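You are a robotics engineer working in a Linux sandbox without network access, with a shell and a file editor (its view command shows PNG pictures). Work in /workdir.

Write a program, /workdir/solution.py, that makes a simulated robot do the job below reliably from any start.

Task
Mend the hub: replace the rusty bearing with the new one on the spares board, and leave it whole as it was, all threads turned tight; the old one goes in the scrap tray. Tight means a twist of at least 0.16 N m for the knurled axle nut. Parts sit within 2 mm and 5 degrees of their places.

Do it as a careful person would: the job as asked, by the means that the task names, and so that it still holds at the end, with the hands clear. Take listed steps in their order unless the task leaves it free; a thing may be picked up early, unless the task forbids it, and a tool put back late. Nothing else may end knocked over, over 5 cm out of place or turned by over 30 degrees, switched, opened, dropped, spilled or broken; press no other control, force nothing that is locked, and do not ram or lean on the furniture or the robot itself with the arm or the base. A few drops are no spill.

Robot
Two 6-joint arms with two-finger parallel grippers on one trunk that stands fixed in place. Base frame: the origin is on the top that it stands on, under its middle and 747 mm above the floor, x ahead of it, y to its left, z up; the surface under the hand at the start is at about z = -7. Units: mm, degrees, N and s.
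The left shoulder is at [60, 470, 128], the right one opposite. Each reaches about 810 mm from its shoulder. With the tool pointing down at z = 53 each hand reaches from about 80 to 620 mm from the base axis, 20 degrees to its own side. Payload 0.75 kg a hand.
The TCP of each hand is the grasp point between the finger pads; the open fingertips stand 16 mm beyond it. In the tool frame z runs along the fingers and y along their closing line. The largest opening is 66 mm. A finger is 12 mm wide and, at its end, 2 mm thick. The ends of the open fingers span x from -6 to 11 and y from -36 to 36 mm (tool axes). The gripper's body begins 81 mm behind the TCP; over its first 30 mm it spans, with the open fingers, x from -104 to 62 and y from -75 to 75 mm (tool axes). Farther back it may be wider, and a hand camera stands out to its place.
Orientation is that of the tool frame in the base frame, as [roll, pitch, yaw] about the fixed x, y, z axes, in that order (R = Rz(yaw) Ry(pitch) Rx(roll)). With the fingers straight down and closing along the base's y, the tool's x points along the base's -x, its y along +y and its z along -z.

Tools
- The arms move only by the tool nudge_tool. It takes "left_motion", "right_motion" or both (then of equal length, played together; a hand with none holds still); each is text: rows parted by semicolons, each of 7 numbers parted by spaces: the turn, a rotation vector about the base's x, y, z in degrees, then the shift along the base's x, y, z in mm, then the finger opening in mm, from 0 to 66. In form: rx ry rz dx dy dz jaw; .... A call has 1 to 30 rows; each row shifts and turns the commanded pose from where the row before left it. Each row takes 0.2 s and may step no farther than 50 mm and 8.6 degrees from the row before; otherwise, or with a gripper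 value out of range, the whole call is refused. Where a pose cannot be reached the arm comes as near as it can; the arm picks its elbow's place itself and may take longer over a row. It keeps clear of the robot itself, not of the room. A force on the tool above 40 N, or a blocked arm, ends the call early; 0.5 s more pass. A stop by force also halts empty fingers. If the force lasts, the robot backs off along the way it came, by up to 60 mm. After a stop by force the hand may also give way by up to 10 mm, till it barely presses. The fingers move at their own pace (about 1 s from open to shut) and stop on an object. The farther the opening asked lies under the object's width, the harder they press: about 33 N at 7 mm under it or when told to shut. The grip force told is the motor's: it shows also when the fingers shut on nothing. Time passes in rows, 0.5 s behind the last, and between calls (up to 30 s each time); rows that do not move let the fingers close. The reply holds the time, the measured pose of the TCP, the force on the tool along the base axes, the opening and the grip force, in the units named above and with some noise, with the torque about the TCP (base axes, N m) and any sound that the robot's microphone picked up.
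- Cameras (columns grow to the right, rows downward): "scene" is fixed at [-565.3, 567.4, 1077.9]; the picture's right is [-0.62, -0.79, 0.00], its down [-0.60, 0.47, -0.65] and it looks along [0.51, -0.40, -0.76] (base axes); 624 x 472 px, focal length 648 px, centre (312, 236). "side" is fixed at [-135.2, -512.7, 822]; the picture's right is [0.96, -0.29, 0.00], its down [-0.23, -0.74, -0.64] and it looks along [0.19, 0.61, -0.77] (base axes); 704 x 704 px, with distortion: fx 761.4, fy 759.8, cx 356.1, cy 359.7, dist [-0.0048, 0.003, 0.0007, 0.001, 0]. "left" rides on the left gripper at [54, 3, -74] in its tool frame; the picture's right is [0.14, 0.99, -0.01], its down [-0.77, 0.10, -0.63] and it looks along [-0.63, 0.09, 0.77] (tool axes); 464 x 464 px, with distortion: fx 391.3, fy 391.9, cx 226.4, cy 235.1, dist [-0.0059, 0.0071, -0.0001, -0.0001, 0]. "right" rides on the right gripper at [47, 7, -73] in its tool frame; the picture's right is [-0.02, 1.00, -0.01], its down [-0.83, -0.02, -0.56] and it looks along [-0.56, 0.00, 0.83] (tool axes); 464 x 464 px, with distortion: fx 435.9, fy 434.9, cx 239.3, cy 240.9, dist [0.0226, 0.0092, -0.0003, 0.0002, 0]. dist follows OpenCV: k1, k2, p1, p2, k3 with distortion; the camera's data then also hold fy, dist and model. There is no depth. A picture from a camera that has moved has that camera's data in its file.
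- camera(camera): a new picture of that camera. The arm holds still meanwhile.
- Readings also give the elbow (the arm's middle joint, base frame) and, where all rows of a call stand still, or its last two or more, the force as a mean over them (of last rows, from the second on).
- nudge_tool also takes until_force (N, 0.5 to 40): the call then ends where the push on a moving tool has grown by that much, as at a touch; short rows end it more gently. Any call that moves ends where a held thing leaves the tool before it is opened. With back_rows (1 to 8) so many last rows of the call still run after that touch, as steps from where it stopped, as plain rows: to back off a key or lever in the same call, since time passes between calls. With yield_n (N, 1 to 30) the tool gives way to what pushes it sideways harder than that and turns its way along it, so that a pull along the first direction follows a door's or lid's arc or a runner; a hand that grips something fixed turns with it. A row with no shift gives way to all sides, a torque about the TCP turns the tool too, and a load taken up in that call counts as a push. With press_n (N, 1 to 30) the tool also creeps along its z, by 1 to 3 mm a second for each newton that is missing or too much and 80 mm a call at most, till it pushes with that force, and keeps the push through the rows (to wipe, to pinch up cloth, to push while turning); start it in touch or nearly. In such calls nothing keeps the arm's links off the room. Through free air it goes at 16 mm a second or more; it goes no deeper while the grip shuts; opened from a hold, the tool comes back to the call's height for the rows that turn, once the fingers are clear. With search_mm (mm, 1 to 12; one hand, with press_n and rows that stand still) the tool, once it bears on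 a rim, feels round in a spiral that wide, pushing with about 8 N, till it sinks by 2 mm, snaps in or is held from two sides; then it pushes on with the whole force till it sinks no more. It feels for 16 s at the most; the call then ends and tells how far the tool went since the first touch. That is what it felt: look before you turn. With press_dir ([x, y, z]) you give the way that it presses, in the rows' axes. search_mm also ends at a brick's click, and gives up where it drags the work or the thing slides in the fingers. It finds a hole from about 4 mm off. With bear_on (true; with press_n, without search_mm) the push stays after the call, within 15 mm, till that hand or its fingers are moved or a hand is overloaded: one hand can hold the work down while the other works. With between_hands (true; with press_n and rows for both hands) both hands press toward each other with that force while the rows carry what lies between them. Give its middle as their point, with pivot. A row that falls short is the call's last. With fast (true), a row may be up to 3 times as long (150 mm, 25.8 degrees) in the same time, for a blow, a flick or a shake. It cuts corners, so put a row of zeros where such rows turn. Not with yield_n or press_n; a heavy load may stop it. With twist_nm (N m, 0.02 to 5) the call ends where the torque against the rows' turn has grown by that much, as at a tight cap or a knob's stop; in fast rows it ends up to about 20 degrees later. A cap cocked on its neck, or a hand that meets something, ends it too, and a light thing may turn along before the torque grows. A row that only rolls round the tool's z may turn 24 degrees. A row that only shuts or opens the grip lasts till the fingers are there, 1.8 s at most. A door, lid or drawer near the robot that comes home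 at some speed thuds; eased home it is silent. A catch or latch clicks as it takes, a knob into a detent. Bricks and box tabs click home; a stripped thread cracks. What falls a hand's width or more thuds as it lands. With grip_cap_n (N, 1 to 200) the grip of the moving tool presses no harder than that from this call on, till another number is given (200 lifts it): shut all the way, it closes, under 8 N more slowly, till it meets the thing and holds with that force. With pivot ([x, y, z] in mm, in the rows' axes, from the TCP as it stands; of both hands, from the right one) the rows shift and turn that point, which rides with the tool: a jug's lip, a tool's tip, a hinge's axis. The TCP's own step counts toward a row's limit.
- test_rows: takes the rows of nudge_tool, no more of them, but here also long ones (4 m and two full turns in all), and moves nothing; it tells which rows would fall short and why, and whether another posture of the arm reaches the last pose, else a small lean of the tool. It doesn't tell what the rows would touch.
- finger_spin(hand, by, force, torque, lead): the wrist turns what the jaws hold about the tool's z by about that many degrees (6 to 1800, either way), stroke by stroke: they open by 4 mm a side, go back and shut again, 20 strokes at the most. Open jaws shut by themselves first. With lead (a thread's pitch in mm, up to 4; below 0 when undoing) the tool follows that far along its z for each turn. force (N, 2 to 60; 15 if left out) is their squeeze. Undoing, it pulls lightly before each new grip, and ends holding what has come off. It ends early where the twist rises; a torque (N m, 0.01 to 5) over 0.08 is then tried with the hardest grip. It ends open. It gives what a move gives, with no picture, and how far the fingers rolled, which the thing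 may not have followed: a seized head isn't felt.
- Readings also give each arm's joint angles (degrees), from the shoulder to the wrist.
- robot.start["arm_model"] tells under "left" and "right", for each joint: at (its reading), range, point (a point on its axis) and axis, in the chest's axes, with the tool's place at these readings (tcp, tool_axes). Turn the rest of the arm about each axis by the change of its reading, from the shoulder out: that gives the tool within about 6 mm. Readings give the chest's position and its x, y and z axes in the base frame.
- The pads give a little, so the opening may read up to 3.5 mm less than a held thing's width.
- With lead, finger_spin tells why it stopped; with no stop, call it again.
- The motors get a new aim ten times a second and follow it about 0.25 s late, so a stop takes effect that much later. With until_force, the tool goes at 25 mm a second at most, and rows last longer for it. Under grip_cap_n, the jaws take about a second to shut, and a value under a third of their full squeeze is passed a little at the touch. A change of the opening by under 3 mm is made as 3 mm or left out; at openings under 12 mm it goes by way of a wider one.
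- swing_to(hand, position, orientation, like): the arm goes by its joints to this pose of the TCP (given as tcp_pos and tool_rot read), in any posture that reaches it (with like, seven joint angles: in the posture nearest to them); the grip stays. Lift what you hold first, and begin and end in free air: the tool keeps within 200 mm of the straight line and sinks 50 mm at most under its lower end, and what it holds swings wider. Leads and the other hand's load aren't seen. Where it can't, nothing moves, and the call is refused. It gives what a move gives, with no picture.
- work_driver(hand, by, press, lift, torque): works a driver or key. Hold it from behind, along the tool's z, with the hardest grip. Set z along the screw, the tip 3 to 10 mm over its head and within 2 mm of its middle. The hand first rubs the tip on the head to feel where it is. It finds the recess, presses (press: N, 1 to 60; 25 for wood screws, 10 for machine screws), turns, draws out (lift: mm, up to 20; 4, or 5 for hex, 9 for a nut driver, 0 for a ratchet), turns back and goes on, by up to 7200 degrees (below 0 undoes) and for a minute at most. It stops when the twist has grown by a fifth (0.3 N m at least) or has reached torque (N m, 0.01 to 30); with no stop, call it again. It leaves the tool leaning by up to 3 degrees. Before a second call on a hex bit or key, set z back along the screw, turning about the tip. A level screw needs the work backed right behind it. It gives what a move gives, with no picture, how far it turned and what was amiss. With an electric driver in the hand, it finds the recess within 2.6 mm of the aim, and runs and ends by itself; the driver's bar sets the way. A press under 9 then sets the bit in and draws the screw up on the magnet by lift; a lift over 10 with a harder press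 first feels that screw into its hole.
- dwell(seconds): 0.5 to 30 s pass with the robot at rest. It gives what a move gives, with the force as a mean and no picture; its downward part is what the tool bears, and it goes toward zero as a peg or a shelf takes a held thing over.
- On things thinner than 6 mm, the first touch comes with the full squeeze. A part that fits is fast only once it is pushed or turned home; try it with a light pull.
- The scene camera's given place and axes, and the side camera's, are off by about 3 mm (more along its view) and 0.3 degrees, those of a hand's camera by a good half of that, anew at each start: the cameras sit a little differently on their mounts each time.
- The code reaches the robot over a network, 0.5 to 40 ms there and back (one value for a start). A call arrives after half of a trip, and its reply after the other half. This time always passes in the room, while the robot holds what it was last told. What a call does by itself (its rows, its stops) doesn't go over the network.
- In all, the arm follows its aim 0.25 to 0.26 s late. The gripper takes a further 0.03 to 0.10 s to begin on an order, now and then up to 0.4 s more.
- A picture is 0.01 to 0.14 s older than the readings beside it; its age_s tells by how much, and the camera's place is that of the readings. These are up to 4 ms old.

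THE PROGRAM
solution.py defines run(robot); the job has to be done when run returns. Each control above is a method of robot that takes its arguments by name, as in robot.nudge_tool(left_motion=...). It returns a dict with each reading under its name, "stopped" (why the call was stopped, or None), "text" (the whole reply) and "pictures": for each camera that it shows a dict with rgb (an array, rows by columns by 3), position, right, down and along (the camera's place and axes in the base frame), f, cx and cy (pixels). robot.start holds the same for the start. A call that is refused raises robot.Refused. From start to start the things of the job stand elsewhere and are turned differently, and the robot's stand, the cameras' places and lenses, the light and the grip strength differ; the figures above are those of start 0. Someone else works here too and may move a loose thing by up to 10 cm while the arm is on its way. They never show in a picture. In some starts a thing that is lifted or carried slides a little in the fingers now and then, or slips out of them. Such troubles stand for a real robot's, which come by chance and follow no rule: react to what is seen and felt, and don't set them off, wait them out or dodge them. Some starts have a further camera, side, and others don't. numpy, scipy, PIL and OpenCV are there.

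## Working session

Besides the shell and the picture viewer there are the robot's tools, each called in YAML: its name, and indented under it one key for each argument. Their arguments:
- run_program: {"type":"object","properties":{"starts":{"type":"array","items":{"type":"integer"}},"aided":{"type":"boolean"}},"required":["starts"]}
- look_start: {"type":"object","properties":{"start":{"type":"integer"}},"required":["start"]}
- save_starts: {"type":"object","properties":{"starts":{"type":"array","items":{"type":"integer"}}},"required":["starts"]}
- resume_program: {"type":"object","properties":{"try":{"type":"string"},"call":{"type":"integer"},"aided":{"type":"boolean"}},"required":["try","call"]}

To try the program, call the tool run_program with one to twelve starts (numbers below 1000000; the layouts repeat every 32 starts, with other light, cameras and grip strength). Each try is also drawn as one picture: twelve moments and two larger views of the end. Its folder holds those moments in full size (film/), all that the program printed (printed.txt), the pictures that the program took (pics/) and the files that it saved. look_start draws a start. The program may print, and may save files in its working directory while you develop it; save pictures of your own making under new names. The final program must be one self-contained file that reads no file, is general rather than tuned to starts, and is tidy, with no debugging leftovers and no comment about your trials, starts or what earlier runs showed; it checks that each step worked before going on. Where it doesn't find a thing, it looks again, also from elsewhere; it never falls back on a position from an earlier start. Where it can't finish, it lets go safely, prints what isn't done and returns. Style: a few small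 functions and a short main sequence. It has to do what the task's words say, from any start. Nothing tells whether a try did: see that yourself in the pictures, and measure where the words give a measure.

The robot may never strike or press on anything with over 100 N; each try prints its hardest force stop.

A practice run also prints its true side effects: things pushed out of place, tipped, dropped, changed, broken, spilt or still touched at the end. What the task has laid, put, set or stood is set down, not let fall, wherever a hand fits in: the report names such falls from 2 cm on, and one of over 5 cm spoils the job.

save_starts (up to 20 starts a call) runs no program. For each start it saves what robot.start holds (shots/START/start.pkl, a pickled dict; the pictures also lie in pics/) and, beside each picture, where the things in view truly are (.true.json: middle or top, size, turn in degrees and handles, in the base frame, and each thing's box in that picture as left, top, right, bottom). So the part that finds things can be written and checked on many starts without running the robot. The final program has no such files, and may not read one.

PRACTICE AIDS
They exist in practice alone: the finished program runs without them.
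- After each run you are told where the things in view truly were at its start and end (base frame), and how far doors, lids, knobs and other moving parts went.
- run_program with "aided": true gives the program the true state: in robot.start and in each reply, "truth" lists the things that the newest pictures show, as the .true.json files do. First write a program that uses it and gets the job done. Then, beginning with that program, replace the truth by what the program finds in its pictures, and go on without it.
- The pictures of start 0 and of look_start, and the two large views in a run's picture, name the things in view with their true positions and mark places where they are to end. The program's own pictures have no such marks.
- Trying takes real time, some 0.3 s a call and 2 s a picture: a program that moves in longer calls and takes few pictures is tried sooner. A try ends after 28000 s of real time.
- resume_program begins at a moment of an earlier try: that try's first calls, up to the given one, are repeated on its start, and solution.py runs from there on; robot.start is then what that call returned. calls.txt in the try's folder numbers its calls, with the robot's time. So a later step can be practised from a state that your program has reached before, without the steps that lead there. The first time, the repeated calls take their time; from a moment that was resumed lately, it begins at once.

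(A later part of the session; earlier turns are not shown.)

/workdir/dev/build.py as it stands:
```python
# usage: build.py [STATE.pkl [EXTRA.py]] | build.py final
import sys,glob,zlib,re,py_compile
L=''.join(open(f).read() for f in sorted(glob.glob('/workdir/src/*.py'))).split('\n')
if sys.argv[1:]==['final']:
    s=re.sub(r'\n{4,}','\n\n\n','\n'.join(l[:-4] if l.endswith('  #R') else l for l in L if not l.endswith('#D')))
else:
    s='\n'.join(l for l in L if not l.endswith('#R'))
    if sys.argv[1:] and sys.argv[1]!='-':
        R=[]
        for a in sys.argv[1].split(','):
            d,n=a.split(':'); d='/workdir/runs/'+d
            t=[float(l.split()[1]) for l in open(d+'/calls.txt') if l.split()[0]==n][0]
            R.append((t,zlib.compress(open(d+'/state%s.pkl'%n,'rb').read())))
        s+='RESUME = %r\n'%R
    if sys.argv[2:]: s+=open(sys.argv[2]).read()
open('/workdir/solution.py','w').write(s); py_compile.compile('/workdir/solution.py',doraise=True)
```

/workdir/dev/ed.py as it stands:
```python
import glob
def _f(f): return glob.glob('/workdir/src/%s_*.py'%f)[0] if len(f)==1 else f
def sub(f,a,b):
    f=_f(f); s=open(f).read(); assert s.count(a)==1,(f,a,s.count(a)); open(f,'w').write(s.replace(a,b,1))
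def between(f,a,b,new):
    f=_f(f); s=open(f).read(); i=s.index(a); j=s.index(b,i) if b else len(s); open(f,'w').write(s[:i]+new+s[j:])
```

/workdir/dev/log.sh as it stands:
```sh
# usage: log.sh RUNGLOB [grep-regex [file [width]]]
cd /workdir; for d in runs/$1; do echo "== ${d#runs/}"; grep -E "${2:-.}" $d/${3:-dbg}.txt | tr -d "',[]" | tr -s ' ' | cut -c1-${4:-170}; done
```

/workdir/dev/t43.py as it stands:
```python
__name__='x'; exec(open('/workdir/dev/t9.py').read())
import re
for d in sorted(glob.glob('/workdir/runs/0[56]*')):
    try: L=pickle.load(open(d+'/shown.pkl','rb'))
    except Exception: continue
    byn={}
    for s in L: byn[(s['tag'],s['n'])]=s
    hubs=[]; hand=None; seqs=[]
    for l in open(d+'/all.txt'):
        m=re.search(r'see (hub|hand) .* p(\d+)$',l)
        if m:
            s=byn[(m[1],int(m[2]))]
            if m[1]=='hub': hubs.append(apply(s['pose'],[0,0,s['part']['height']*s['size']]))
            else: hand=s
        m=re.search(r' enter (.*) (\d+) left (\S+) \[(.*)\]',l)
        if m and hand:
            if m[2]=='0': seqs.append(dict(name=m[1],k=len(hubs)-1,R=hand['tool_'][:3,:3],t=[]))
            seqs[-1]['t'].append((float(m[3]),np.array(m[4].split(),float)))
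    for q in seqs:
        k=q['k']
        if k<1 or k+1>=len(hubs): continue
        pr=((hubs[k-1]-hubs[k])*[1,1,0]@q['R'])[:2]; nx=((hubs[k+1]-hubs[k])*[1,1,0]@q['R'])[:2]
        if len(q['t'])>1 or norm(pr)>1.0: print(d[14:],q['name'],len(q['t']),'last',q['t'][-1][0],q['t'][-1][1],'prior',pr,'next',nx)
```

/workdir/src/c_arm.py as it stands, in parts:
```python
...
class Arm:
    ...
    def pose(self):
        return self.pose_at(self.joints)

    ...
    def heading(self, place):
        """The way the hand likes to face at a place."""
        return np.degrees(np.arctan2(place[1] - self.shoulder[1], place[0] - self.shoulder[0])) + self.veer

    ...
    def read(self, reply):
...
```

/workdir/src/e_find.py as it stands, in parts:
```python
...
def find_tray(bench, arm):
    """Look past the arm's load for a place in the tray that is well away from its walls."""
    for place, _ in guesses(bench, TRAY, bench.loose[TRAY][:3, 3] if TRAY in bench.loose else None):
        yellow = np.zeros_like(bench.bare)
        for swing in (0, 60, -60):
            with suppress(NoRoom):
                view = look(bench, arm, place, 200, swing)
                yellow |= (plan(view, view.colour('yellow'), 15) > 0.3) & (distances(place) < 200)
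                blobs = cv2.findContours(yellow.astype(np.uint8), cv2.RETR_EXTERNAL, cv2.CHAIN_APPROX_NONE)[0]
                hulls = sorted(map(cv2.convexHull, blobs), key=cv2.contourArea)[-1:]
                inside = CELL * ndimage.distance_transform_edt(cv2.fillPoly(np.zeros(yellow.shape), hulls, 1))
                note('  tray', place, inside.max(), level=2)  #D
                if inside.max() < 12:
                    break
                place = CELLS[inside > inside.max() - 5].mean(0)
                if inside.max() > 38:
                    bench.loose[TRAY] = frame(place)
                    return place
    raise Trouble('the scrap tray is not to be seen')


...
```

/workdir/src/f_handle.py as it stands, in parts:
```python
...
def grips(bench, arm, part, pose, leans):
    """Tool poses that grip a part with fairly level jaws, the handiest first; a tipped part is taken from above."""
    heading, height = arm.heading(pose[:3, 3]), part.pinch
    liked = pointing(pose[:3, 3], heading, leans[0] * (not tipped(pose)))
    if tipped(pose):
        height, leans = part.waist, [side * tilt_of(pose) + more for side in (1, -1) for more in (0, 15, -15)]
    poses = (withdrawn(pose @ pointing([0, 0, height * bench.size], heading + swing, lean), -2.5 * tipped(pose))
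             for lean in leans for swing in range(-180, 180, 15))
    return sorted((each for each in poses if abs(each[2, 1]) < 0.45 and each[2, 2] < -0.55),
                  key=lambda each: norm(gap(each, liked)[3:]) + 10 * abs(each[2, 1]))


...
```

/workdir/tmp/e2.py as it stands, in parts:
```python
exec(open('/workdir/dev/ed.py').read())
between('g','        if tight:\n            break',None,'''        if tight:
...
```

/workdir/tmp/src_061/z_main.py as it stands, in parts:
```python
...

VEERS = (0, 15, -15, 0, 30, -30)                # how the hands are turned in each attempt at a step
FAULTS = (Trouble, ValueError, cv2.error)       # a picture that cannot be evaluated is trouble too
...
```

```bash
cd /workdir; grep -E 'tray|TROUBLE| set ' runs/065_start204/all.txt | tr -s ' ' | cut -c1-120 | tail -5; python3 - <<'EOF'
import glob,os,cv2,numpy as np
fs=sorted(glob.glob('/workdir/runs/065_start204/pics/*.png'),key=lambda f:int(os.path.basename(f).split('_')[0]))
print([os.path.basename(f) for f in fs[40:52]])
sel=[f for f in fs if '/000_' not in f][39:45]
ims=[cv2.resize(cv2.imread(f),(400,400)) for f in sel]
cv2.imwrite('/workdir/tmp/m.png',np.vstack([np.hstack(ims[:3]),np.hstack(ims[3:6])]))
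EOF
```

```text
487/633 tray [ 23.62 -229.33 0. ] 37.73592452822641
490/635 tray [ 20. -215. 0.] 28.284271247461902
493/638 tray [ 19.3 -226.96 0. ] 39.395431207184416
511/658 set rusty bearing [ 24.48 -229.1 5.39]
576/752 set new bearing [ 199.92 -267.58 2.08]
['322_right.png', '325_right.png', '335_left.png', '347_right.png', '350_right.png', '364_right.png', '395_right.png', '398_right.png', '401_right.png', '404_right.png', '408_right.png', '412_right.png']
```

View /workdir/tmp/m.png

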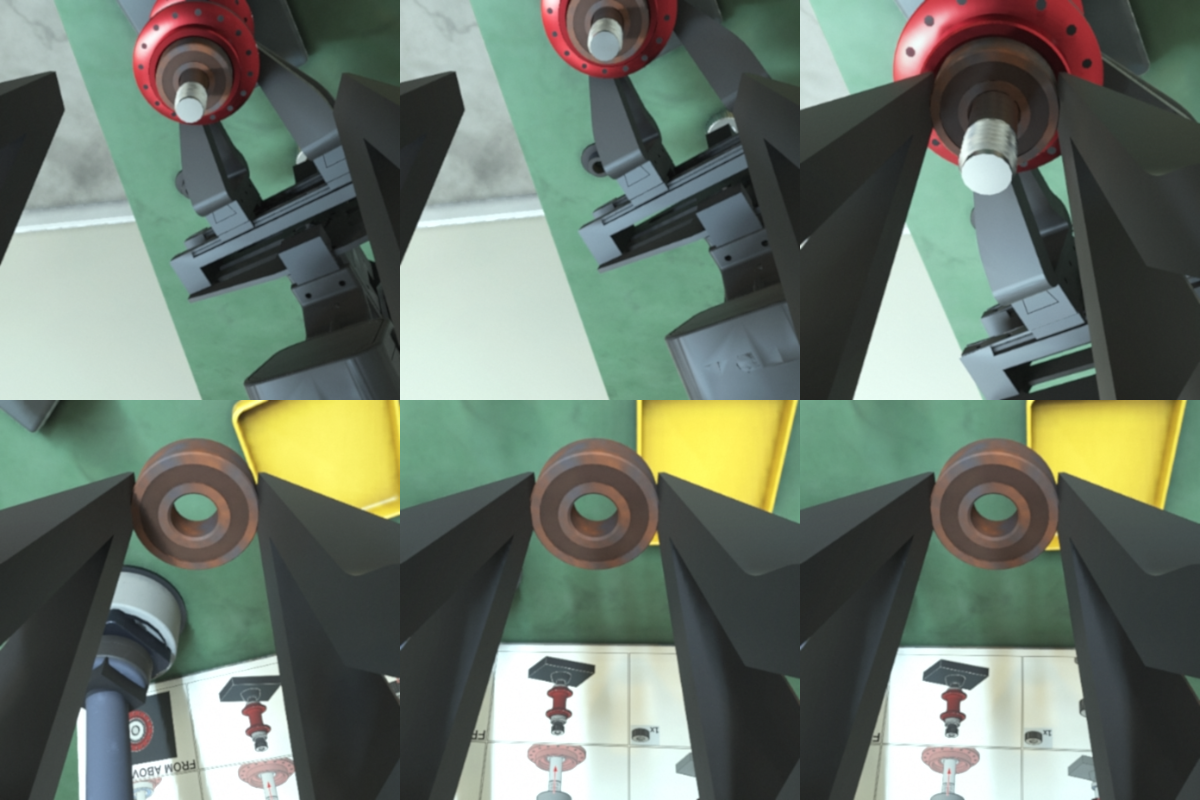

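```bash
cd /workdir; cat > tmp/e3.py <<'EOF'
exec(open('/workdir/dev/ed.py').read())
sub('e',"        for swing in (0, 60, -60):\n","        for swing, enough in ((0, 38), (60, 38), (-60, 35), (20, 31)):\n")
sub('e',"inside.max() > 38:","inside.max() > enough:")
sub('f',"heading, height = arm.heading(pose[:3, 3]), part.pinch","heading, height = arm.heading(pose[:3, 3]) + 2 * arm.veer, part.pinch")
sub('z',"VEERS = (0, 15, -15, 0, 30, -30)                #","VEERS = (0, 15, -15, 0, 30, -30, 8, -8)         #")
EOF
python3 tmp/e3.py; grep -n 'veer' src/*.py | cut -c1-170; python3 dev/build.py
```

```text
src/c_arm.py:27:        self.offset, self.base, self.barred, self.veer = np.zeros(6), frame([0, 0, 4]), [], 0
src/c_arm.py:94:        return np.degrees(np.arctan2(place[1] - self.shoulder[1], place[0] - self.shoulder[0])) + self.veer
src/f_handle.py:8:    heading, height = arm.heading(pose[:3, 3]) + 2 * arm.veer, part.pinch
src/f_handle.py:191:    offer = pointing(place, giver.heading(place) - giver.veer, 45 if z < 0.3 else 90)
src/z_main.py:107:    for veer in VEERS:
src/z_main.py:108:        bench.worker.veer = bench.helper.veer = veer
src/z_main.py:114:            if veer == VEERS[-1]:
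```

run_program:
  starts: [224,226,227,228,229,231,232,233,235,238,240,245]
  aided: true

```text
start 224: the program ran to its end; ended at 1186 s after 967 calls; force stops 0; side effects: none; picture: runs/066_start224/film.png
truly, at the start (base frame, mm): axle stand middle [124.0, -10.0, 66.0], turned -114.0 degrees; bearing middle [26.0, -232.0, 6.0], turned -92.0 degrees; hub shell middle [124.0, -10.0, 78.0], turned -114.0 degrees; bearing middle [124.0, -10.0, 110.0], turned -114.0 degrees; dust cap middle [124.0, -10.0, 122.0], turned -114.0 degrees; knurled axle nut middle [124.0, -10.0, 138.0], turned 176.0 degrees; scrap tray top [31.0, 247.0, -4.0], turned 138.0 degrees; hub leaflet middle [358.0, -44.0, 125.0], turned -74.0 degrees; orange t-shirt middle [358.0, 458.0, 25.0], its own corners (two of the hem, then the upper outer ends) [[348.0, 544.0, -6.0], [362.0, 466.0, -6.0], [257.0, 415.0, -6.0], [435.0, 511.0, -6.0]], the middle of its top edge [325.0, 370.0, -5.0], 21% lying open; scrap tray middle [31.0, 247.0, 3.0], turned -42.0 degrees
truly, at the end (base frame, mm): axle stand middle [124.0, -10.0, 66.0], turned -113.0 degrees; hub shell middle [124.0, -10.0, 78.0], turned -114.0 degrees; bearing middle [124.0, -10.0, 110.0], turned -114.0 degrees; dust cap middle [124.0, -10.0, 122.0], turned -112.0 degrees; knurled axle nut middle [124.0, -10.0, 135.0], turned -96.0 degrees; rusty bearing middle [22.0, 238.0, 1.0], turned -61.0 degrees; scrap tray top [31.0, 247.0, -4.0], turned 138.0 degrees; orange t-shirt middle [358.0, 458.0, 25.0], its own corners (two of the hem, then the upper outer ends) [[348.0, 544.0, -6.0], [362.0, 466.0, -6.0], [257.0, 415.0, -6.0], [435.0, 511.0, -6.0]], the middle of its top edge [325.0, 370.0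, -5.0], 21% lying open; hub leaflet middle [358.0, -44.0, 125.0], turned -74.0 degrees
The hub is mended, and the rusty bearing is in the scrap tray.

start 226: the program ran to its end; ended at 1175 s after 990 calls; force stops 0; side effects: none; picture: runs/066_start226/film.png
truly, at the start (base frame, mm): axle stand middle [181.0, -166.0, 67.0], turned -102.0 degrees; bearing middle [181.0, -310.0, 11.0], turned 158.0 degrees; hub shell middle [181.0, -166.0, 78.0], turned -102.0 degrees; bearing middle [181.0, -166.0, 109.0], turned -102.0 degrees; dust cap middle [181.0, -166.0, 120.0], turned -102.0 degrees; knurled axle nut middle [181.0, -166.0, 132.0], turned -102.0 degrees; scrap tray top [88.0, 135.0, 2.0], turned 100.0 degrees; orange t-shirt middle [295.0, 445.0, 30.0], its own corners (two of the hem, then the upper outer ends) [[259.0, 523.0, 0.0], [297.0, 454.0, 0.0], [212.0, 373.0, -1.0], [352.0, 519.0, -1.0]], the middle of its top edge [291.0, 351.0, 0.0], 21% lying open; spares board middle [217.0, -305.0, 2.0], turned -55.0 degrees
truly, at the end (base frame, mm): axle stand middle [181.0, -169.0, 67.0], turned -105.0 degrees; bearing middle [180.0, -169.0, 48.0], turned -172.0 degrees; hub shell middle [181.0, -169.0, 78.0], turned -101.0 degrees; bearing middle [181.0, -169.0, 109.0], turned -100.0 degrees; dust cap middle [181.0, -169.0, 120.0], turned -127.0 degrees; knurled axle nut middle [181.0, -169.0, 132.0], turned 42.0 degrees; rusty bearing middle [90.0, 135.0, 7.0], turned -41.0 degrees; scrap tray top [88.0, 135.0, 2.0], turned 100.0 degrees; orange t-shirt middle [295.0, 445.0, 30.0], its own corners (two of the hem, then the upper outer ends) [[259.0, 523.0, 0.0], [297.0, 454.0, 0.0], [212.0, 373.0, -1.0], [352.0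, 519.0, -1.0]], the middle of its top edge [291.0, 351.0, 0.0], 21% lying open; spares board middle [217.0, -305.0, 2.0], turned -55.0 degrees
The hub is mended, and the rusty bearing is in the scrap tray.

start 227: the program ran to its end; ended at 1225 s after 978 calls; force stops 0; side effects: none; picture: runs/066_start227/film.png
truly, at the start (base frame, mm): axle stand middle [148.0, -17.0, 72.0], turned -107.0 degrees; bearing middle [126.0, -285.0, -1.0], turned -73.0 degrees; hub shell middle [148.0, -17.0, 84.0], turned -107.0 degrees; bearing middle [148.0, -17.0, 119.0], turned -107.0 degrees; dust cap middle [148.0, -17.0, 131.0], turned -107.0 degrees; knurled axle nut middle [148.0, -17.0, 147.0], turned -99.0 degrees; scrap tray top [90.0, 241.0, -2.0], turned 91.0 degrees; hub leaflet middle [381.0, -22.0, 126.0], turned -91.0 degrees; orange t-shirt middle [441.0, 346.0, 26.0], its own corners (two of the hem, then the upper outer ends) [[446.0, 432.0, -5.0], [447.0, 353.0, -5.0], [334.0, 322.0, -5.0], [526.0, 384.0, -5.0]], the middle of its top edge [393.0, 265.0, -4.0], 21% lying open; scrap tray middle [90.0, 241.0, 4.0], turned -89.0 degrees
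truly, at the end (base frame, mm): axle stand middle [148.0, -17.0, 72.0], turned -107.0 degrees; bearing middle [148.0, -17.0, 49.0], turned -176.0 degrees; hub shell middle [148.0, -16.0, 84.0], turned -107.0 degrees; bearing middle [148.0, -16.0, 119.0], turned -107.0 degrees; dust cap middle [148.0, -16.0, 131.0], turned -103.0 degrees; knurled axle nut middle [148.0, -17.0, 145.0], turned 101.0 degrees; rusty bearing middle [78.0, 234.0, 3.0], turned -96.0 degrees; scrap tray top [90.0, 241.0, -2.0], turned 90.0 degrees; orange t-shirt middle [441.0, 346.0, 26.0], its own corners (two of the hem, then the upper outer ends) [[446.0, 432.0, -5.0], [447.0, 353.0, -5.0], [334.0, 322.0, -5.0], [526.0, 384.0, -5.0]], the middle of its top edge [393.0, 265.0, -4.0], 21% lying open; scrap tray middle [90.0, 241.0, 4.0], turned -90.0 degrees
The hub is mended, and the rusty bearing is in the scrap tray.

start 228: the program ran to its end; ended at 1198 s after 1001 calls; force stops 0; side effects: none; picture: runs/066_start228/film.png
truly, at the start (base frame, mm): axle stand middle [128.0, -162.0, 73.0], turned -11.0 degrees; bearing middle [147.0, -337.0, 7.0], turned 35.0 degrees; hub shell middle [128.0, -162.0, 86.0], turned -11.0 degrees; bearing middle [128.0, -162.0, 122.0], turned -11.0 degrees; dust cap middle [128.0, -162.0, 134.0], turned -11.0 degrees; knurled axle nut middle [128.0, -162.0, 152.0], turned 68.0 degrees; scrap tray top [114.0, 152.0, -3.0], turned 50.0 degrees; orange t-shirt middle [398.0, 435.0, 26.0], its own corners (two of the hem, then the upper outer ends) [[379.0, 519.0, -5.0], [401.0, 443.0, -5.0], [301.0, 382.0, -6.0], [469.0, 495.0, -6.0]], the middle of its top edge [374.0, 344.0, -5.0], 21% lying open; spares board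 middle [157.0, -305.0, -2.0], turned -72.0 degrees
truly, at the end (base frame, mm): axle stand middle [128.0, -162.0, 73.0], turned -11.0 degrees; bearing middle [128.0, -162.0, 51.0], turned 98.0 degrees; hub shell middle [128.0, -162.0, 86.0], turned -12.0 degrees; bearing middle [128.0, -162.0, 122.0], turned -12.0 degrees; dust cap middle [128.0, -162.0, 134.0], turned -11.0 degrees; knurled axle nut middle [128.0, -162.0, 148.0], turned 103.0 degrees; rusty bearing middle [111.0, 157.0, 3.0], turned -47.0 degrees; scrap tray top [114.0, 152.0, -3.0], turned 50.0 degrees; orange t-shirt middle [398.0, 435.0, 26.0], its own corners (two of the hem, then the upper outer ends) [[379.0, 519.0, -5.0], [401.0, 443.0, -5.0], [301.0, 382.0, -6.0], [469.0, 495.0, -6.0]], the middle of its top edge [374.0, 344.0, -5.0], 21% lying open; spares board middle [157.0, -305.0, -2.0], turned -72.0 degrees
The hub is mended, and the rusty bearing is in the scrap tray.

start 229: the program ran to its end; ended at 1227 s after 986 calls; force stops 0; side effects: none; picture: runs/066_start229/film.png
truly, at the start (base frame, mm): axle stand middle [147.0, 40.0, 75.0], turned -103.0 degrees; bearing middle [12.0, -276.0, 3.0], turned -176.0 degrees; hub shell middle [147.0, 40.0, 87.0], turned -103.0 degrees; bearing middle [147.0, 40.0, 121.0], turned -103.0 degrees; dust cap middle [147.0, 40.0, 132.0], turned -103.0 degrees; knurled axle nut middle [147.0, 40.0, 147.0], turned -178.0 degrees; scrap tray top [88.0, 210.0, 2.0], turned 89.0 degrees; orange t-shirt middle [448.0, 411.0, 30.0], its own corners (two of the hem, then the upper outer ends) [[451.0, 498.0, 0.0], [453.0, 418.0, 0.0], [341.0, 385.0, -1.0], [532.0, 452.0, -1.0]], the middle of its top edge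 [402.0, 329.0, 0.0], 21% lying open; hub leaflet middle [389.0, 37.0, 131.0], turned -88.0 degrees; scrap tray middle [88.0, 210.0, 9.0], turned -91.0 degrees; spares board middle [65.0, -305.0, 2.0], turned -42.0 degrees
truly, at the end (base frame, mm): axle stand middle [148.0, 41.0, 75.0], turned -103.0 degrees; hub shell middle [148.0, 41.0, 87.0], turned -103.0 degrees; bearing middle [147.0, 41.0, 121.0], turned -103.0 degrees; dust cap middle [147.0, 41.0, 132.0], turned -104.0 degrees; knurled axle nut middle [148.0, 41.0, 146.0], turned -143.0 degrees; rusty bearing middle [79.0, 211.0, 7.0], turned -71.0 degrees; scrap tray top [88.0, 210.0, 2.0], turned 89.0 degrees; orange t-shirt middle [448.0, 411.0, 30.0], its own corners (two of the hem, then the upper outer ends) [[451.0, 498.0, 0.0], [453.0, 418.0, 0.0], [341.0, 385.0, -1.0], [532.0, 452.0, -1.0]], the middle of its top edge [402.0, 329.0, 0.0], 21% lying open; spares board middle [65.0, -305.0, 2.0], turned -42.0 degrees
The hub is mended, and the rusty bearing is in the scrap tray.

start 231: the program ran to its end; ended at 1241 s after 997 calls; force stops 0; side effects: none; picture: runs/066_start231/film.png
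truly, at the start (base frame, mm): axle stand middle [118.0, 0.0, 67.0], turned -81.0 degrees; bearing middle [81.0, -286.0, -1.0], turned -135.0 degrees; hub shell middle [118.0, 0.0, 78.0], turned -81.0 degrees; bearing middle [118.0, 0.0, 111.0], turned -81.0 degrees; dust cap middle [118.0, 0.0, 122.0], turned -81.0 degrees; knurled axle nut middle [118.0, 0.0, 136.0], turned 151.0 degrees; scrap tray top [34.0, 216.0, -2.0], turned 80.0 degrees; orange t-shirt middle [289.0, 510.0, 26.0], its own corners (two of the hem, then the upper outer ends) [[264.0, 593.0, -5.0], [292.0, 519.0, -5.0], [198.0, 450.0, -5.0], [355.0, 576.0, -5.0]], the middle of its top edge [273.0, 418.0, -4.0], 21% lying open; hub leaflet middle [349.0, 53.0, 126.0], turned -101.0 degrees; scrap tray middle [34.0, 216.0, 4.0], turned -100.0 degrees; spares board middle [159.0, -197.0, -2.0], turned -51.0 degrees
truly, at the end (base frame, mm): axle stand middle [118.0, 0.0, 67.0], turned -81.0 degrees; hub shell middle [118.0, 0.0, 78.0], turned -81.0 degrees; bearing middle [118.0, 0.0, 111.0], turned -81.0 degrees; dust cap middle [118.0, 0.0, 122.0], turned -74.0 degrees; knurled axle nut middle [118.0, 0.0, 135.0], turned -6.0 degrees; rusty bearing middle [9.0, 205.0, 3.0], turned -58.0 degrees; scrap tray top [29.0, 215.0, -2.0], turned 80.0 degrees; orange t-shirt middle [289.0, 510.0, 26.0], its own corners (two of the hem, then the upper outer ends) [[264.0, 593.0, -5.0], [292.0, 519.0, -5.0], [198.0, 450.0, -5.0], [355.0, 576.0, -5.0]], the middle of its top edge [273.0, 418.0, -4.0], 21% lying open; spares board middle [159.0, -197.0, -2.0], turned -51.0 degrees; hub leaflet middle [349.0, 53.0, 126.0], turned -101.0 degrees
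The hub is mended, and the rusty bearing is in the scrap tray.

start 232: the program ran to its end; ended at 1280 s after 1057 calls; force stops 0; side effects: none; picture: runs/066_start232/film.png
truly, at the start (base frame, mm): axle stand middle [159.0, 177.0, 76.0], turned 146.0 degrees; bearing middle [9.0, 315.0, 12.0], turned 94.0 degrees; hub shell middle [159.0, 177.0, 89.0], turned 146.0 degrees; bearing middle [159.0, 177.0, 124.0], turned 146.0 degrees; dust cap middle [159.0, 177.0, 136.0], turned 146.0 degrees; knurled axle nut middle [159.0, 177.0, 152.0], turned -22.0 degrees; scrap tray top [73.0, -161.0, 2.0], turned -107.0 degrees
truly, at the end (base frame, mm): axle stand middle [159.0, 177.0, 76.0], turned 145.0 degrees; hub shell middle [158.0, 177.0, 89.0], turned 146.0 degrees; bearing middle [158.0, 177.0, 124.0], turned 146.0 degrees; dust cap middle [158.0, 178.0, 136.0], turned 144.0 degrees; knurled axle nut middle [159.0, 177.0, 149.0], turned -4.0 degrees; rusty bearing middle [68.0, -161.0, 8.0], turned 171.0 degrees; scrap tray top [72.0, -161.0, 2.0], turned -107.0 degrees
The hub is mended, and the rusty bearing is in the scrap tray.

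start 233: the program ran to its end; ended at 1345 s after 1098 calls; force stops 0; side effects: none; picture: runs/066_start233/film.png
truly, at the start (base frame, mm): axle stand middle [167.0, 61.0, 75.0], turned -94.0 degrees; bearing middle [40.0, -294.0, 1.0], turned 20.0 degrees; hub shell middle [167.0, 61.0, 87.0], turned -94.0 degrees; bearing middle [167.0, 61.0, 122.0], turned -94.0 degrees; dust cap middle [167.0, 61.0, 134.0], turned -94.0 degrees; knurled axle nut middle [167.0, 61.0, 150.0], turned 16.0 degrees; scrap tray top [90.0, 253.0, 0.0], turned 66.0 degrees; orange t-shirt middle [376.0, 450.0, 28.0], its own corners (two of the hem, then the upper outer ends) [[365.0, 536.0, -2.0], [381.0, 458.0, -2.0], [276.0, 406.0, -3.0], [452.0, 504.0, -3.0]], the middle of its top edge [345.0, 361.0, -2.0], 21% lying open; scrap tray middle [90.0, 253.0, 7.0], turned -114.0 degrees; spares board middle [115.0, -250.0, 0.0], turned -59.0 degrees
truly, at the end (base frame, mm): axle stand middle [167.0, 61.0, 75.0], turned -95.0 degrees; hub shell middle [167.0, 61.0, 87.0], turned -96.0 degrees; bearing middle [167.0, 61.0, 122.0], turned -96.0 degrees; dust cap middle [167.0, 61.0, 134.0], turned -168.0 degrees; knurled axle nut middle [167.0, 61.0, 148.0], turned -23.0 degrees; rusty bearing middle [91.0, 265.0, 5.0], turned -7.0 degrees; scrap tray top [90.0, 253.0, 0.0], turned 66.0 degrees; orange t-shirt middle [376.0, 450.0, 28.0], its own corners (two of the hem, then the upper outer ends) [[365.0, 536.0, -2.0], [381.0, 458.0, -2.0], [276.0, 406.0, -3.0], [452.0, 504.0, -3.0]], the middle of its top edge [345.0, 361.0, -2.0], 21% lying open; spares board middle [115.0, -250.0, 0.0], turned -59.0 degrees; scrap tray middle [90.0, 253.0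, 7.0], turned -114.0 degrees; hub leaflet middle [397.0, -58.0, 129.0], turned -96.0 degrees
The hub is mended, and the rusty bearing is in the scrap tray.

start 235: the program ran to its end; ended at 1191 s after 999 calls; force stops 0; side effects: none; picture: runs/066_start235/film.png
truly, at the start (base frame, mm): axle stand middle [178.0, -152.0, 64.0], turned -94.0 degrees; bearing middle [204.0, -359.0, 0.0], turned -133.0 degrees; hub shell middle [178.0, -152.0, 75.0], turned -94.0 degrees; bearing middle [178.0, -152.0, 106.0], turned -94.0 degrees; dust cap middle [178.0, -152.0, 116.0], turned -94.0 degrees; knurled axle nut middle [178.0, -152.0, 128.0], turned -94.0 degrees; scrap tray top [190.0, 161.0, -1.0], turned 53.0 degrees; orange t-shirt middle [433.0, 417.0, 28.0], its own corners (two of the hem, then the upper outer ends) [[416.0, 501.0, -3.0], [437.0, 425.0, -3.0], [336.0, 365.0, -3.0], [505.0, 476.0, -3.0]], the middle of its top edge [408.0, 326.0, -2.0], 21% lying open; spares board middle [146.0, -327.0, 0.0], turned -34.0 degrees
truly, at the end (base frame, mm): axle stand middle [179.0, -153.0, 64.0], turned -95.0 degrees; bearing middle [179.0, -153.0, 45.0], turned 123.0 degrees; hub shell middle [179.0, -153.0, 75.0], turned -96.0 degrees; bearing middle [179.0, -153.0, 106.0], turned -96.0 degrees; dust cap middle [179.0, -153.0, 116.0], turned -94.0 degrees; knurled axle nut middle [179.0, -153.0, 128.0], turned -48.0 degrees; rusty bearing middle [167.0, 165.0, 4.0], turned -38.0 degrees; scrap tray top [189.0, 161.0, -1.0], turned 53.0 degrees; orange t-shirt middle [433.0, 417.0, 28.0], its own corners (two of the hem, then the upper outer ends) [[416.0, 501.0, -3.0], [437.0, 425.0, -3.0], [336.0, 365.0, -3.0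], [505.0, 476.0, -3.0]], the middle of its top edge [408.0, 326.0, -2.0], 21% lying open; spares board middle [146.0, -327.0, 0.0], turned -34.0 degrees; scrap tray middle [189.0, 161.0, 6.0], turned -127.0 degrees; hub leaflet middle [448.0, -78.0, 128.0], turned -77.0 degrees
The hub is mended, and the rusty bearing is in the scrap tray.

start 238: the program ran to its end; ended at 1303 s after 1047 calls; force stops 0; side effects: none; picture: runs/066_start238/film.png
truly, at the start (base frame, mm): axle stand middle [121.0, -66.0, 70.0], turned -119.0 degrees; bearing middle [202.0, -278.0, 12.0], turned 144.0 degrees; hub shell middle [121.0, -66.0, 81.0], turned -119.0 degrees; bearing middle [121.0, -66.0, 113.0], turned -119.0 degrees; dust cap middle [121.0, -66.0, 124.0], turned -119.0 degrees; knurled axle nut middle [121.0, -66.0, 139.0], turned 65.0 degrees; scrap tray top [266.0, 227.0, 2.0], turned 71.0 degrees; hub leaflet middle [461.0, -107.0, 131.0], turned -96.0 degrees; scrap tray middle [266.0, 227.0, 9.0], turned -109.0 degrees; spares board middle [214.0, -267.0, 3.0], turned -73.0 degrees
truly, at the end (base frame, mm): axle stand middle [120.0, -66.0, 70.0], turned -119.0 degrees; hub shell middle [120.0, -66.0, 81.0], turned -119.0 degrees; bearing middle [120.0, -66.0, 113.0], turned -119.0 degrees; dust cap middle [120.0, -66.0, 124.0], turned -124.0 degrees; knurled axle nut middle [120.0, -66.0, 137.0], turned -110.0 degrees; rusty bearing middle [276.0, 221.0, 7.0], turned 147.0 degrees; scrap tray top [266.0, 227.0, 2.0], turned 71.0 degrees; orange t-shirt middle [522.0, 438.0, 31.0], its own corners (two of the hem, then the upper outer ends) [[515.0, 524.0, 0.0], [527.0, 446.0, 0.0], [419.0, 399.0, -1.0], [601.0,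 488.0, -1.0]], the middle of its top edge [486.0, 351.0, 0.0], 21% lying open; spares board middle [214.0, -267.0, 3.0], turned -73.0 degrees; scrap tray middle [266.0, 227.0, 9.0], turned -109.0 degrees; hub leaflet middle [461.0, -107.0, 131.0], turned -96.0 degrees
The hub is mended, and the rusty bearing is in the scrap tray.

start 240: the program ran to its end; ended at 1354 s after 1062 calls; force stops 0; side effects: none; picture: runs/066_start240/film.png
truly, at the start (base frame, mm): axle stand middle [156.0, -104.0, 70.0], turned -67.0 degrees; bearing middle [98.0, -252.0, 1.0], turned 99.0 degrees; hub shell middle [156.0, -104.0, 82.0], turned -67.0 degrees; bearing middle [156.0, -104.0, 115.0], turned -67.0 degrees; dust cap middle [156.0, -104.0, 127.0], turned -67.0 degrees; knurled axle nut middle [156.0, -104.0, 140.0], turned 52.0 degrees; rusty bearing middle [156.0, -104.0, 49.0], turned -67.0 degrees; scrap tray top [179.0, 205.0, 0.0], turned 81.0 degrees; orange t-shirt middle [466.0, 372.0, 28.0], its own corners (two of the hem, then the upper outer ends) [[468.0, 458.0, -3.0], [471.0, 379.0, -3.0], [360.0, 344.0, -3.0], [550.0, 413.0, -3.0]], the middle of its top edge [421.0, 289.0, -2.0], 21% lying open; hub leaflet middle [395.0, -13.0, 128.0], turned -101.0 degrees; spares board middle [67.0, -316.0, 0.0], turned -117.0 degrees; scrap tray middle [179.0, 205.0, 6.0], turned -99.0 degrees
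truly, at the end (base frame, mm): axle stand middle [160.0, -106.0, 70.0], turned -72.0 degrees; bearing middle [159.0, -106.0, 49.0], turned 88.0 degrees; hub shell middle [159.0, -106.0, 82.0], turned -68.0 degrees; bearing middle [159.0, -106.0, 115.0], turned -68.0 degrees; dust cap middle [159.0, -106.0, 127.0], turned -74.0 degrees; knurled axle nut middle [160.0, -106.0, 140.0], turned 15.0 degrees; rusty bearing middle [179.0, 202.0, 5.0], turned -95.0 degrees; scrap tray top [179.0, 205.0, 0.0], turned 81.0 degrees; orange t-shirt middle [466.0, 372.0, 28.0], its own corners (two of the hem, then the upper outer ends) [[468.0, 458.0, -3.0], [471.0, 379.0, -3.0], [360.0, 344.0, -3.0], [550.0, 413.0, -3.0]], the middle of its top edge [421.0, 289.0, -2.0], 21% lying open; scrap tray middle [179.0, 205.0, 6.0], turned -99.0 degrees; spares board middle [67.0, -316.0, 0.0], turned -117.0 degrees
The hub is mended, and the rusty bearing is in the scrap tray.

start 245: the program ran to its end; ended at 1232 s after 990 calls; force stops 0; side effects: none; picture: runs/066_start245/film.png
truly, at the start (base frame, mm): axle stand middle [200.0, -38.0, 66.0], turned -98.0 degrees; bearing middle [183.0, -331.0, 10.0], turned -74.0 degrees; hub shell middle [200.0, -38.0, 77.0], turned -98.0 degrees; bearing middle [200.0, -38.0, 107.0], turned -98.0 degrees; dust cap middle [200.0, -38.0, 118.0], turned -98.0 degrees; knurled axle nut middle [200.0, -38.0, 130.0], turned -98.0 degrees; scrap tray top [199.0, 150.0, 0.0], turned 96.0 degrees; hub leaflet middle [430.0, -155.0, 129.0], turned -107.0 degrees; scrap tray middle [199.0, 150.0, 7.0], turned -84.0 degrees; spares board middle [159.0, -300.0, 1.0], turned -88.0 degrees; orange t-shirt middle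 [448.0, 381.0, 29.0], its own corners (two of the hem, then the upper outer ends) [[435.0, 466.0, -2.0], [452.0, 389.0, -2.0], [348.0, 335.0, -2.0], [523.0, 436.0, -2.0]], the middle of its top edge [418.0, 292.0, -1.0], 21% lying open
truly, at the end (base frame, mm): axle stand middle [200.0, -38.0, 66.0], turned -98.0 degrees; bearing middle [200.0, -38.0, 46.0], turned 98.0 degrees; hub shell middle [200.0, -38.0, 77.0], turned -97.0 degrees; bearing middle [200.0, -38.0, 107.0], turned -97.0 degrees; dust cap middle [200.0, -39.0, 118.0], turned -98.0 degrees; knurled axle nut middle [200.0, -38.0, 130.0], turned -169.0 degrees; rusty bearing middle [193.0, 151.0, 5.0], turned -93.0 degrees; scrap tray top [196.0, 150.0, 0.0], turned 96.0 degrees; orange t-shirt middle [448.0, 381.0, 29.0], its own corners (two of the hem, then the upper outer ends) [[435.0, 466.0, -2.0], [452.0, 389.0, -2.0], [348.0, 335.0, -2.0], [523.0, 436.0, -2.0]], the middle of its top edge [418.0, 292.0, -1.0], 21% lying open; hub leaflet middle [430.0, -155.0, 129.0], turned -107.0 degrees; spares board middle [159.0, -300.0, 1.0], turned -88.0 degrees; scrap tray middle [196.0, 150.0, 7.0], turned -84.0 degrees
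The hub is mended, and the rusty bearing is in the scrap tray.
```

```bash
cd /workdir; cat > dev/sum.sh <<'EOF'
cd /workdir; bash dev/log.sh "$1" 'TROUB|!|Error|travel' dbg 200 | grep -v 'torque grew' | cut -c1-200 | awk '/^==/{h=$0;next}{if(h){print h;h=""};print}'; for d in runs/$1; do grep ' enter ' $d/dbg.txt | awk -v d=$(basename $d) '{n=$3" "$4; c[n]++} END {for (k in c) if (c[k]>1) printf "%s %s=%d\n", d, k, c[k]}'; done
EOF
bash dev/sum.sh '066*'
```

```text
== 066_start227
510/632 TROUBLE the fingers missed the new bearing | mount:1626 slide_on:1389 over_axle:1355 fetch:1232 pick_up:1129 grasp:1068
== 066_start232
562/682 TROUBLE the fingers do not get round the new bearing | mount:1626 slide_on:1389 over_axle:1355 fetch:1237 pick_up:1129 grasp:1064
== 066_start233
232/303 ! left stopped in row 3 (left hand): the held thing left the tool; the commanded pose is now the measured one 166.19 62.3 159. 0.4 -1.7 0.6
232/303 TROUBLE the left arm was stopped on its way | remove:1618 take_off:1343 lift_clear:1273 creep:546 move:535 play:492
431/532 travel left 142.16 157.01 167.22 -72. -14. 119. -5. 48. -1. room -7 ends -7 7
== 066_start238
507/621 TROUBLE the rusty bearing is no longer where it was | remove:1619 scrap:1255 fetch:1237 pick_up:1123
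== 066_start240
644/786 ! right heard: thud stopped in row 8 (right hand): the held thing left the tool; the commanded pose is now the measured one 131.95 -20.73 204.8 0.1 -4.0 -3.7
644/786 TROUBLE the right arm was stopped on its way | mount:1626 slide_on:1389 over_axle:1356 find_hub:820 look:766 travel:732 follow:503 play:492
066_start231 new bearing=2
066_start231 spacer tube=2
066_start233 new bearing=7
```

```bash
cd /workdir; f(){ grep -n -B$2 -A$3 'TROUBLE' runs/066_start$1/all.txt | head -$4 | tr -d "'" | tr -s ' ' | cut -d- -f2- | cut -c1-200; echo; }; grep 'STEP mount new' runs/066_start227/all.txt | cut -c1-120; grep 'STEP remove rus' runs/066_start238/all.txt | cut -c1-160; f 232 4 1 6; awk '/STEP mount new/{p=1} /STEP mount spacer/{p=0} p' runs/066_start233/all.txt | grep -E 'STEP|see h|enter|slid|creep' | tr -d "'" | tr -s ' ' | cut -c1-190; sed -i "s/glob.glob('\/workdir\/runs\/0\[56\]\*')/glob.glob('\/workdir\/runs\/'+sys.argv[1])/" dev/t43.py; python3 dev/t43.py '06[56]*'
```

```text
491/598 STEP mount new bearing [('axle st', 148, -17, 72, 0), ('bearing', 126, -285, -1, 0), ('bearing', 21, -170, 62, 0
517/639 STEP mount new bearing [('axle st', 148, -17, 72, 0), ('bearing', 196, -346, -1, 0), ('bearing', 21, -170, 62, 0
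424/516 STEP remove rusty bearing [('axle st', 121, -66, 70, 0), ('bearing', 202, -278, 12, 0), ('bearing', 253, 3, 61, 0)]
514/629 STEP remove rusty bearing [('axle st', 121, -66, 70, 0), ('bearing', 202, -278, 12, 0), ('bearing', 253, 3, 61, 0), ('rusty b', 227, 85, 3, 0)]
542/658 set new bearing [112.14 47.76 -1.67]
545/662 travel left [112.14 47.76 56.17] [-86. 30. 85. 4. 63. 0.] room 34 ends 35 7
548/665 see loose new bearing [111.79 48.25 -1.06] [-0.8 0. ] 0.94 scores [0.94 0.94 0.94] p55
562/682 creep 1 10.7/5 6.3/4 5.3/5 4.9/4 4.9/5 4.9/4 4.9/4 4.9/4 4.9/5 4.9/4 4.9/4 4.9/4 4.8/5 aim -11.0 [0.17 0.29] trim [-0.2 0.4 -0.7 0. 0.7 -0.4]
187:562/682 TROUBLE the fingers do not get round the new bearing | mount:1626 slide_on:1389 over_axle:1355 fetch:1237 pick_up:1129 grasp:1064
569/689 STEP mount new bearing [(axle st, 159, 177, 76, 0), (bearing, 107, 51, 4, 0), (bearing, -85, 203, 67, 0)]

505/625 STEP mount new bearing [(axle st, 167, 61, 75, 0), (bearing, 40, -294, 1, 0), (bearing, -56, 158, 65, 0), (rusty b, 91, 265, 5, 0)]
508/631 see hub axle [167.92 60.61 -0.2 ] [-0.3 0.5] 0.63 p54
524/665 creep 1 10.4/6 7.9/6 5.1/3 2.8/5 1.2/4 0.1/5 aim 1.1 [-0.06 -0.34] trim [-0. 0.1 -0.1 0.1 -0.1 -0.1]
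527/668 see hand new bearing [ 37.42 -291.55 -0.95] [-0.2 -0.4] 0.83 scores [0.83 0.74 0.65 0.65] slid [-0.26 0.32 0.7 0.28 -0.33 0.1 ] free [-0.25 0.27 0.73 0.56 -0.24 0.2 ] p57
531/681 see hand new bearing [116.97 -57.12 49.72] [-0.4 0.4] 0.81 scores [0.81 0.73 0.64 0.64] slid [ 0.19 0.12 -0.36 -0.39 -0.04 -0.14] free [ 0.18 0.17 -0.37 -0.67 -0.13 -0.25] p58
540/691 creep 1 14.5/4 9.5/3 6.6/5 4.0/4 3.0/4 1.8/5 1.2/6 -0.8/5 aim -0.5 [0.07 0.37] trim [ 0.1 0.1 -0.1 0.2 -0.1 -0.2]
553/703 creep 1 18.2/4 17.8/2 17.2/5 15.4/4 14.5/5 13.7/5 11.1/4 11.3/3 11.0/5 9.9/5 9.9/7 9.9/6 9.9/10 aim 6.5 [-0.1 1.11] trim [ 0.3 0. -0.1 -0.1 0.4 -0. ]
579/750 creep 1 12.2/5 8.0/5 5.7/5 1.8/3 1.3/5 1.3/6 1.3/7 1.3/8 1.3/12 aim -1.3 [-0.09 -0.07] trim [ 0.1 0.1 -0.3 -0.3 0.1 0.3]
582/752 see hand new bearing [114.83 -57.12 -6.16] [-2. 9.2] 0.83 scores [0.83 0.76 0.53 0.75] slid [-0.37 0.49 0.68 -0.17 1.37 0.01] free [ 0.46 0.57 -0.13 -0.46 3.47 0.01] p62
586/759 see hub axle [167.32 61.23 0.07] [0. 0.] 0.65 p63
588/761 see hand new bearing [166.95 62.47 169.36] [ 0.1 -0.9] 0.73 scores [0.73 0.66 0.5 0.63] slid [ 0.37 0.01 -0.65 -0.1 0.79 0. ] free [ 1.13 -0. -1.91 -0.32 1.76 0.01] p64
595/768 creep 1 4.2/2 2.6/3 2.5/-4 2.5/2 2.4/4 0.4/3 -0.5/4 aim -1.3 [-0.33 0.13] trim [ 0.1 0.1 -0.1 -0. 0.1 0.2]
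602/775 creep 1 8.9/4 6.6/3 5.5/5 3.6/2 3.3/5 1.9/5 0.9/10 aim 2.7 [ 1.03 -0.45] trim [-0. -0.1 0.1 -0. -0.1 -0.1]
602/775 enter new bearing 0 left 0.9 [-0.58 0.88]
615/787 creep 1 11.0/4 10.9/0 10.6/3 9.3/4 9.2/1 9.1/4 7.8/5 5.2/5 3.0/5 1.8/5 1.4/5 0.8/10 aim 2.0 [-0.05 -1.03] trim [ 0.1 -0.1 0.2 0. -0.3 0.3]
615/787 enter new bearing 1 left 0.8 [-0.56 -0.49]
630/801 creep 1 12.2/3 12.0/-1 11.9/4 9.0/4 8.9/4 7.9/1 5.1/2 5.2/4 3.2/4 2.3/2 2.1/4 1.1/7 1.0/7 0.6/11 aim -0.0 [ 0.16 -1.11] trim [ 0. -0.3 0.4 0.1 -0.4 0. ]
630/801 enter new bearing 2 left 0.6 [-0.44 -0.24]
643/814 creep 1 14.6/1 14.6/-0 14.6/0 12.4/-3 11.5/0 10.0/3 7.6/6 4.4/3 2.7/4 2.0/5 1.0/7 0.9/9 aim 2.0 [ 0.06 -1.31] trim [ 0.2 -0.3 0.4 0.1 -0.4 0.2]
643/814 enter new bearing 3 left 0.9 [-0.38 -0.32]
657/827 creep 1 11.1/3 9.5/2 8.5/4 8.4/-4 8.6/0 8.5/5 5.7/1 4.3/3 2.5/4 2.0/5 1.1/4 0.8/5 0.7/9 aim 1.0 [-0.37 -1.01] trim [-0.1 -0.2 0.3 0.1 -0.4 0.2]
657/827 enter new bearing 4 left 0.7 [-0.03 -0.43]
669/839 creep 1 12.0/4 11.9/-3 11.9/3 11.9/2 11.1/5 5.9/-5 4.6/1 3.7/3 2.6/4 0.9/5 0.9/10 aim 3.0 [ 0.76 -0.84] trim [ 0. -0.3 0.4 0.1 -0.6 0. ]
669/839 enter new bearing 5 left 0.9 [0.08 0.78]
686/855 creep 1 12.8/2 12.0/2 12.2/2 10.4/1 9.5/5 8.4/1 6.9/4 5.9/5 3.4/4 3.4/5 2.6/4 0.9/4 0.8/5 0.6/8 0.6/8 0.0/11 aim -2.0 [-0.77 -0.88] trim [ 0.3 -0.1 0.1 0.2 0. 0.2]
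686/855 enter new bearing 6 left 0.0 [ 0.59 -1.2 ]
705/877 creep 1 88.5/18 87.4/19 83.4/24 81.8/24 62.4/6 56.7/7 51.8/8 45.8/8 40.0/7 34.6/7 29.3/9 23.9/8 17.2/8 11.9/9 6.4/8 4.4/8 2.9/8 2.3/8 0.3/8 aim -5.8 [ 0.81 -0.2 ] trim [-0.5 -0.5 0.7
705/877 slid new bearing left 0.3 high 11.3
711/885 see hub axle [167.29 62.21 0.11] [-0.1 0.2] 0.71 p65
065_start204 new bearing 1 last -3.6 [ 0.02 -0.02] prior [ 0.89 -0.8 ] next [ 0.47 -0.52]
065_start207 dust cap 1 last -1.0 [-0.9  -0.34] prior [ 1.   -0.36] next [ 0.67 -0.44]
065_start209 new bearing 1 last 0.2 [-0.74  0.53] prior [1.08 0.24] next [0.45 0.32]
065_start209 axle nut 1 last 1.8 [-0.32  0.29] prior [1.22 0.03] next [1.   0.06]
065_start222 new bearing 1 last 0.1 [-0.02 -0.18] prior [ 0.51 -0.95] next [ 0.25 -0.94]
065_start222 axle nut 1 last 0.7 [ 0.14 -0.13] prior [ 0.78 -0.67] next [ 1.3  -0.74]
066_start226 hub shell 1 last -0.8 [-0.41 -0.57] prior [ 0.42 -1.3 ] next [ 0.05 -1.21]
066_start229 hub shell 1 last 0.2 [0.12 0.4 ] prior [0.38 0.96] next [-0.01  0.96]
066_start231 new bearing 2 last -0.5 [0.24 0.29] prior [-0.09 -0.12] next [ 0.34 -0.33]
066_start231 spacer tube 2 last -0.5 [0.11 0.57] prior [0.58 0.31] next [0.82 0.3 ]
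066_start232 new bearing 1 last -0.7 [ 0.37 -0.26] prior [ 7.02 -0.39] next [-0.12  0.18]
066_start233 new bearing 7 last 0.0 [ 0.59 -1.2 ] prior [ 0.73 -0.16] next [ 1.41 -0.  ]
066_start233 spacer tube 1 last 0.2 [-0.06  0.28] prior [ 1.46 -0.5 ] next [ 1.76 -0.07]
066_start233 hub shell 1 last 0.1 [ 0.05 -0.3 ] prior [ 2.1  -0.12] next [ 1.82 -0.33]
066_start233 dust cap 1 last -0.3 [-0.65  0.25] prior [ 1.18 -0.27] next [ 1.38 -0.02]
066_start233 axle nut 1 last 1.4 [-0.3 -0. ] prior [ 0.99 -0.34] next [ 1.22 -0.31]
066_start238 hub shell 1 last -0.5 [-0.18 -0.48] prior [ 1.03 -0.68] next [ 0.36 -0.58]
066_start240 hub shell 1 last -0.5 [-0.92 -0.1 ] prior [-1.39 -1.15] next [-1.33 -1.31]
066_start240 dust cap 1 last -0.2 [-0.59  0.2 ] prior [-0.69 -1.07] next [-0.58 -0.94]
```

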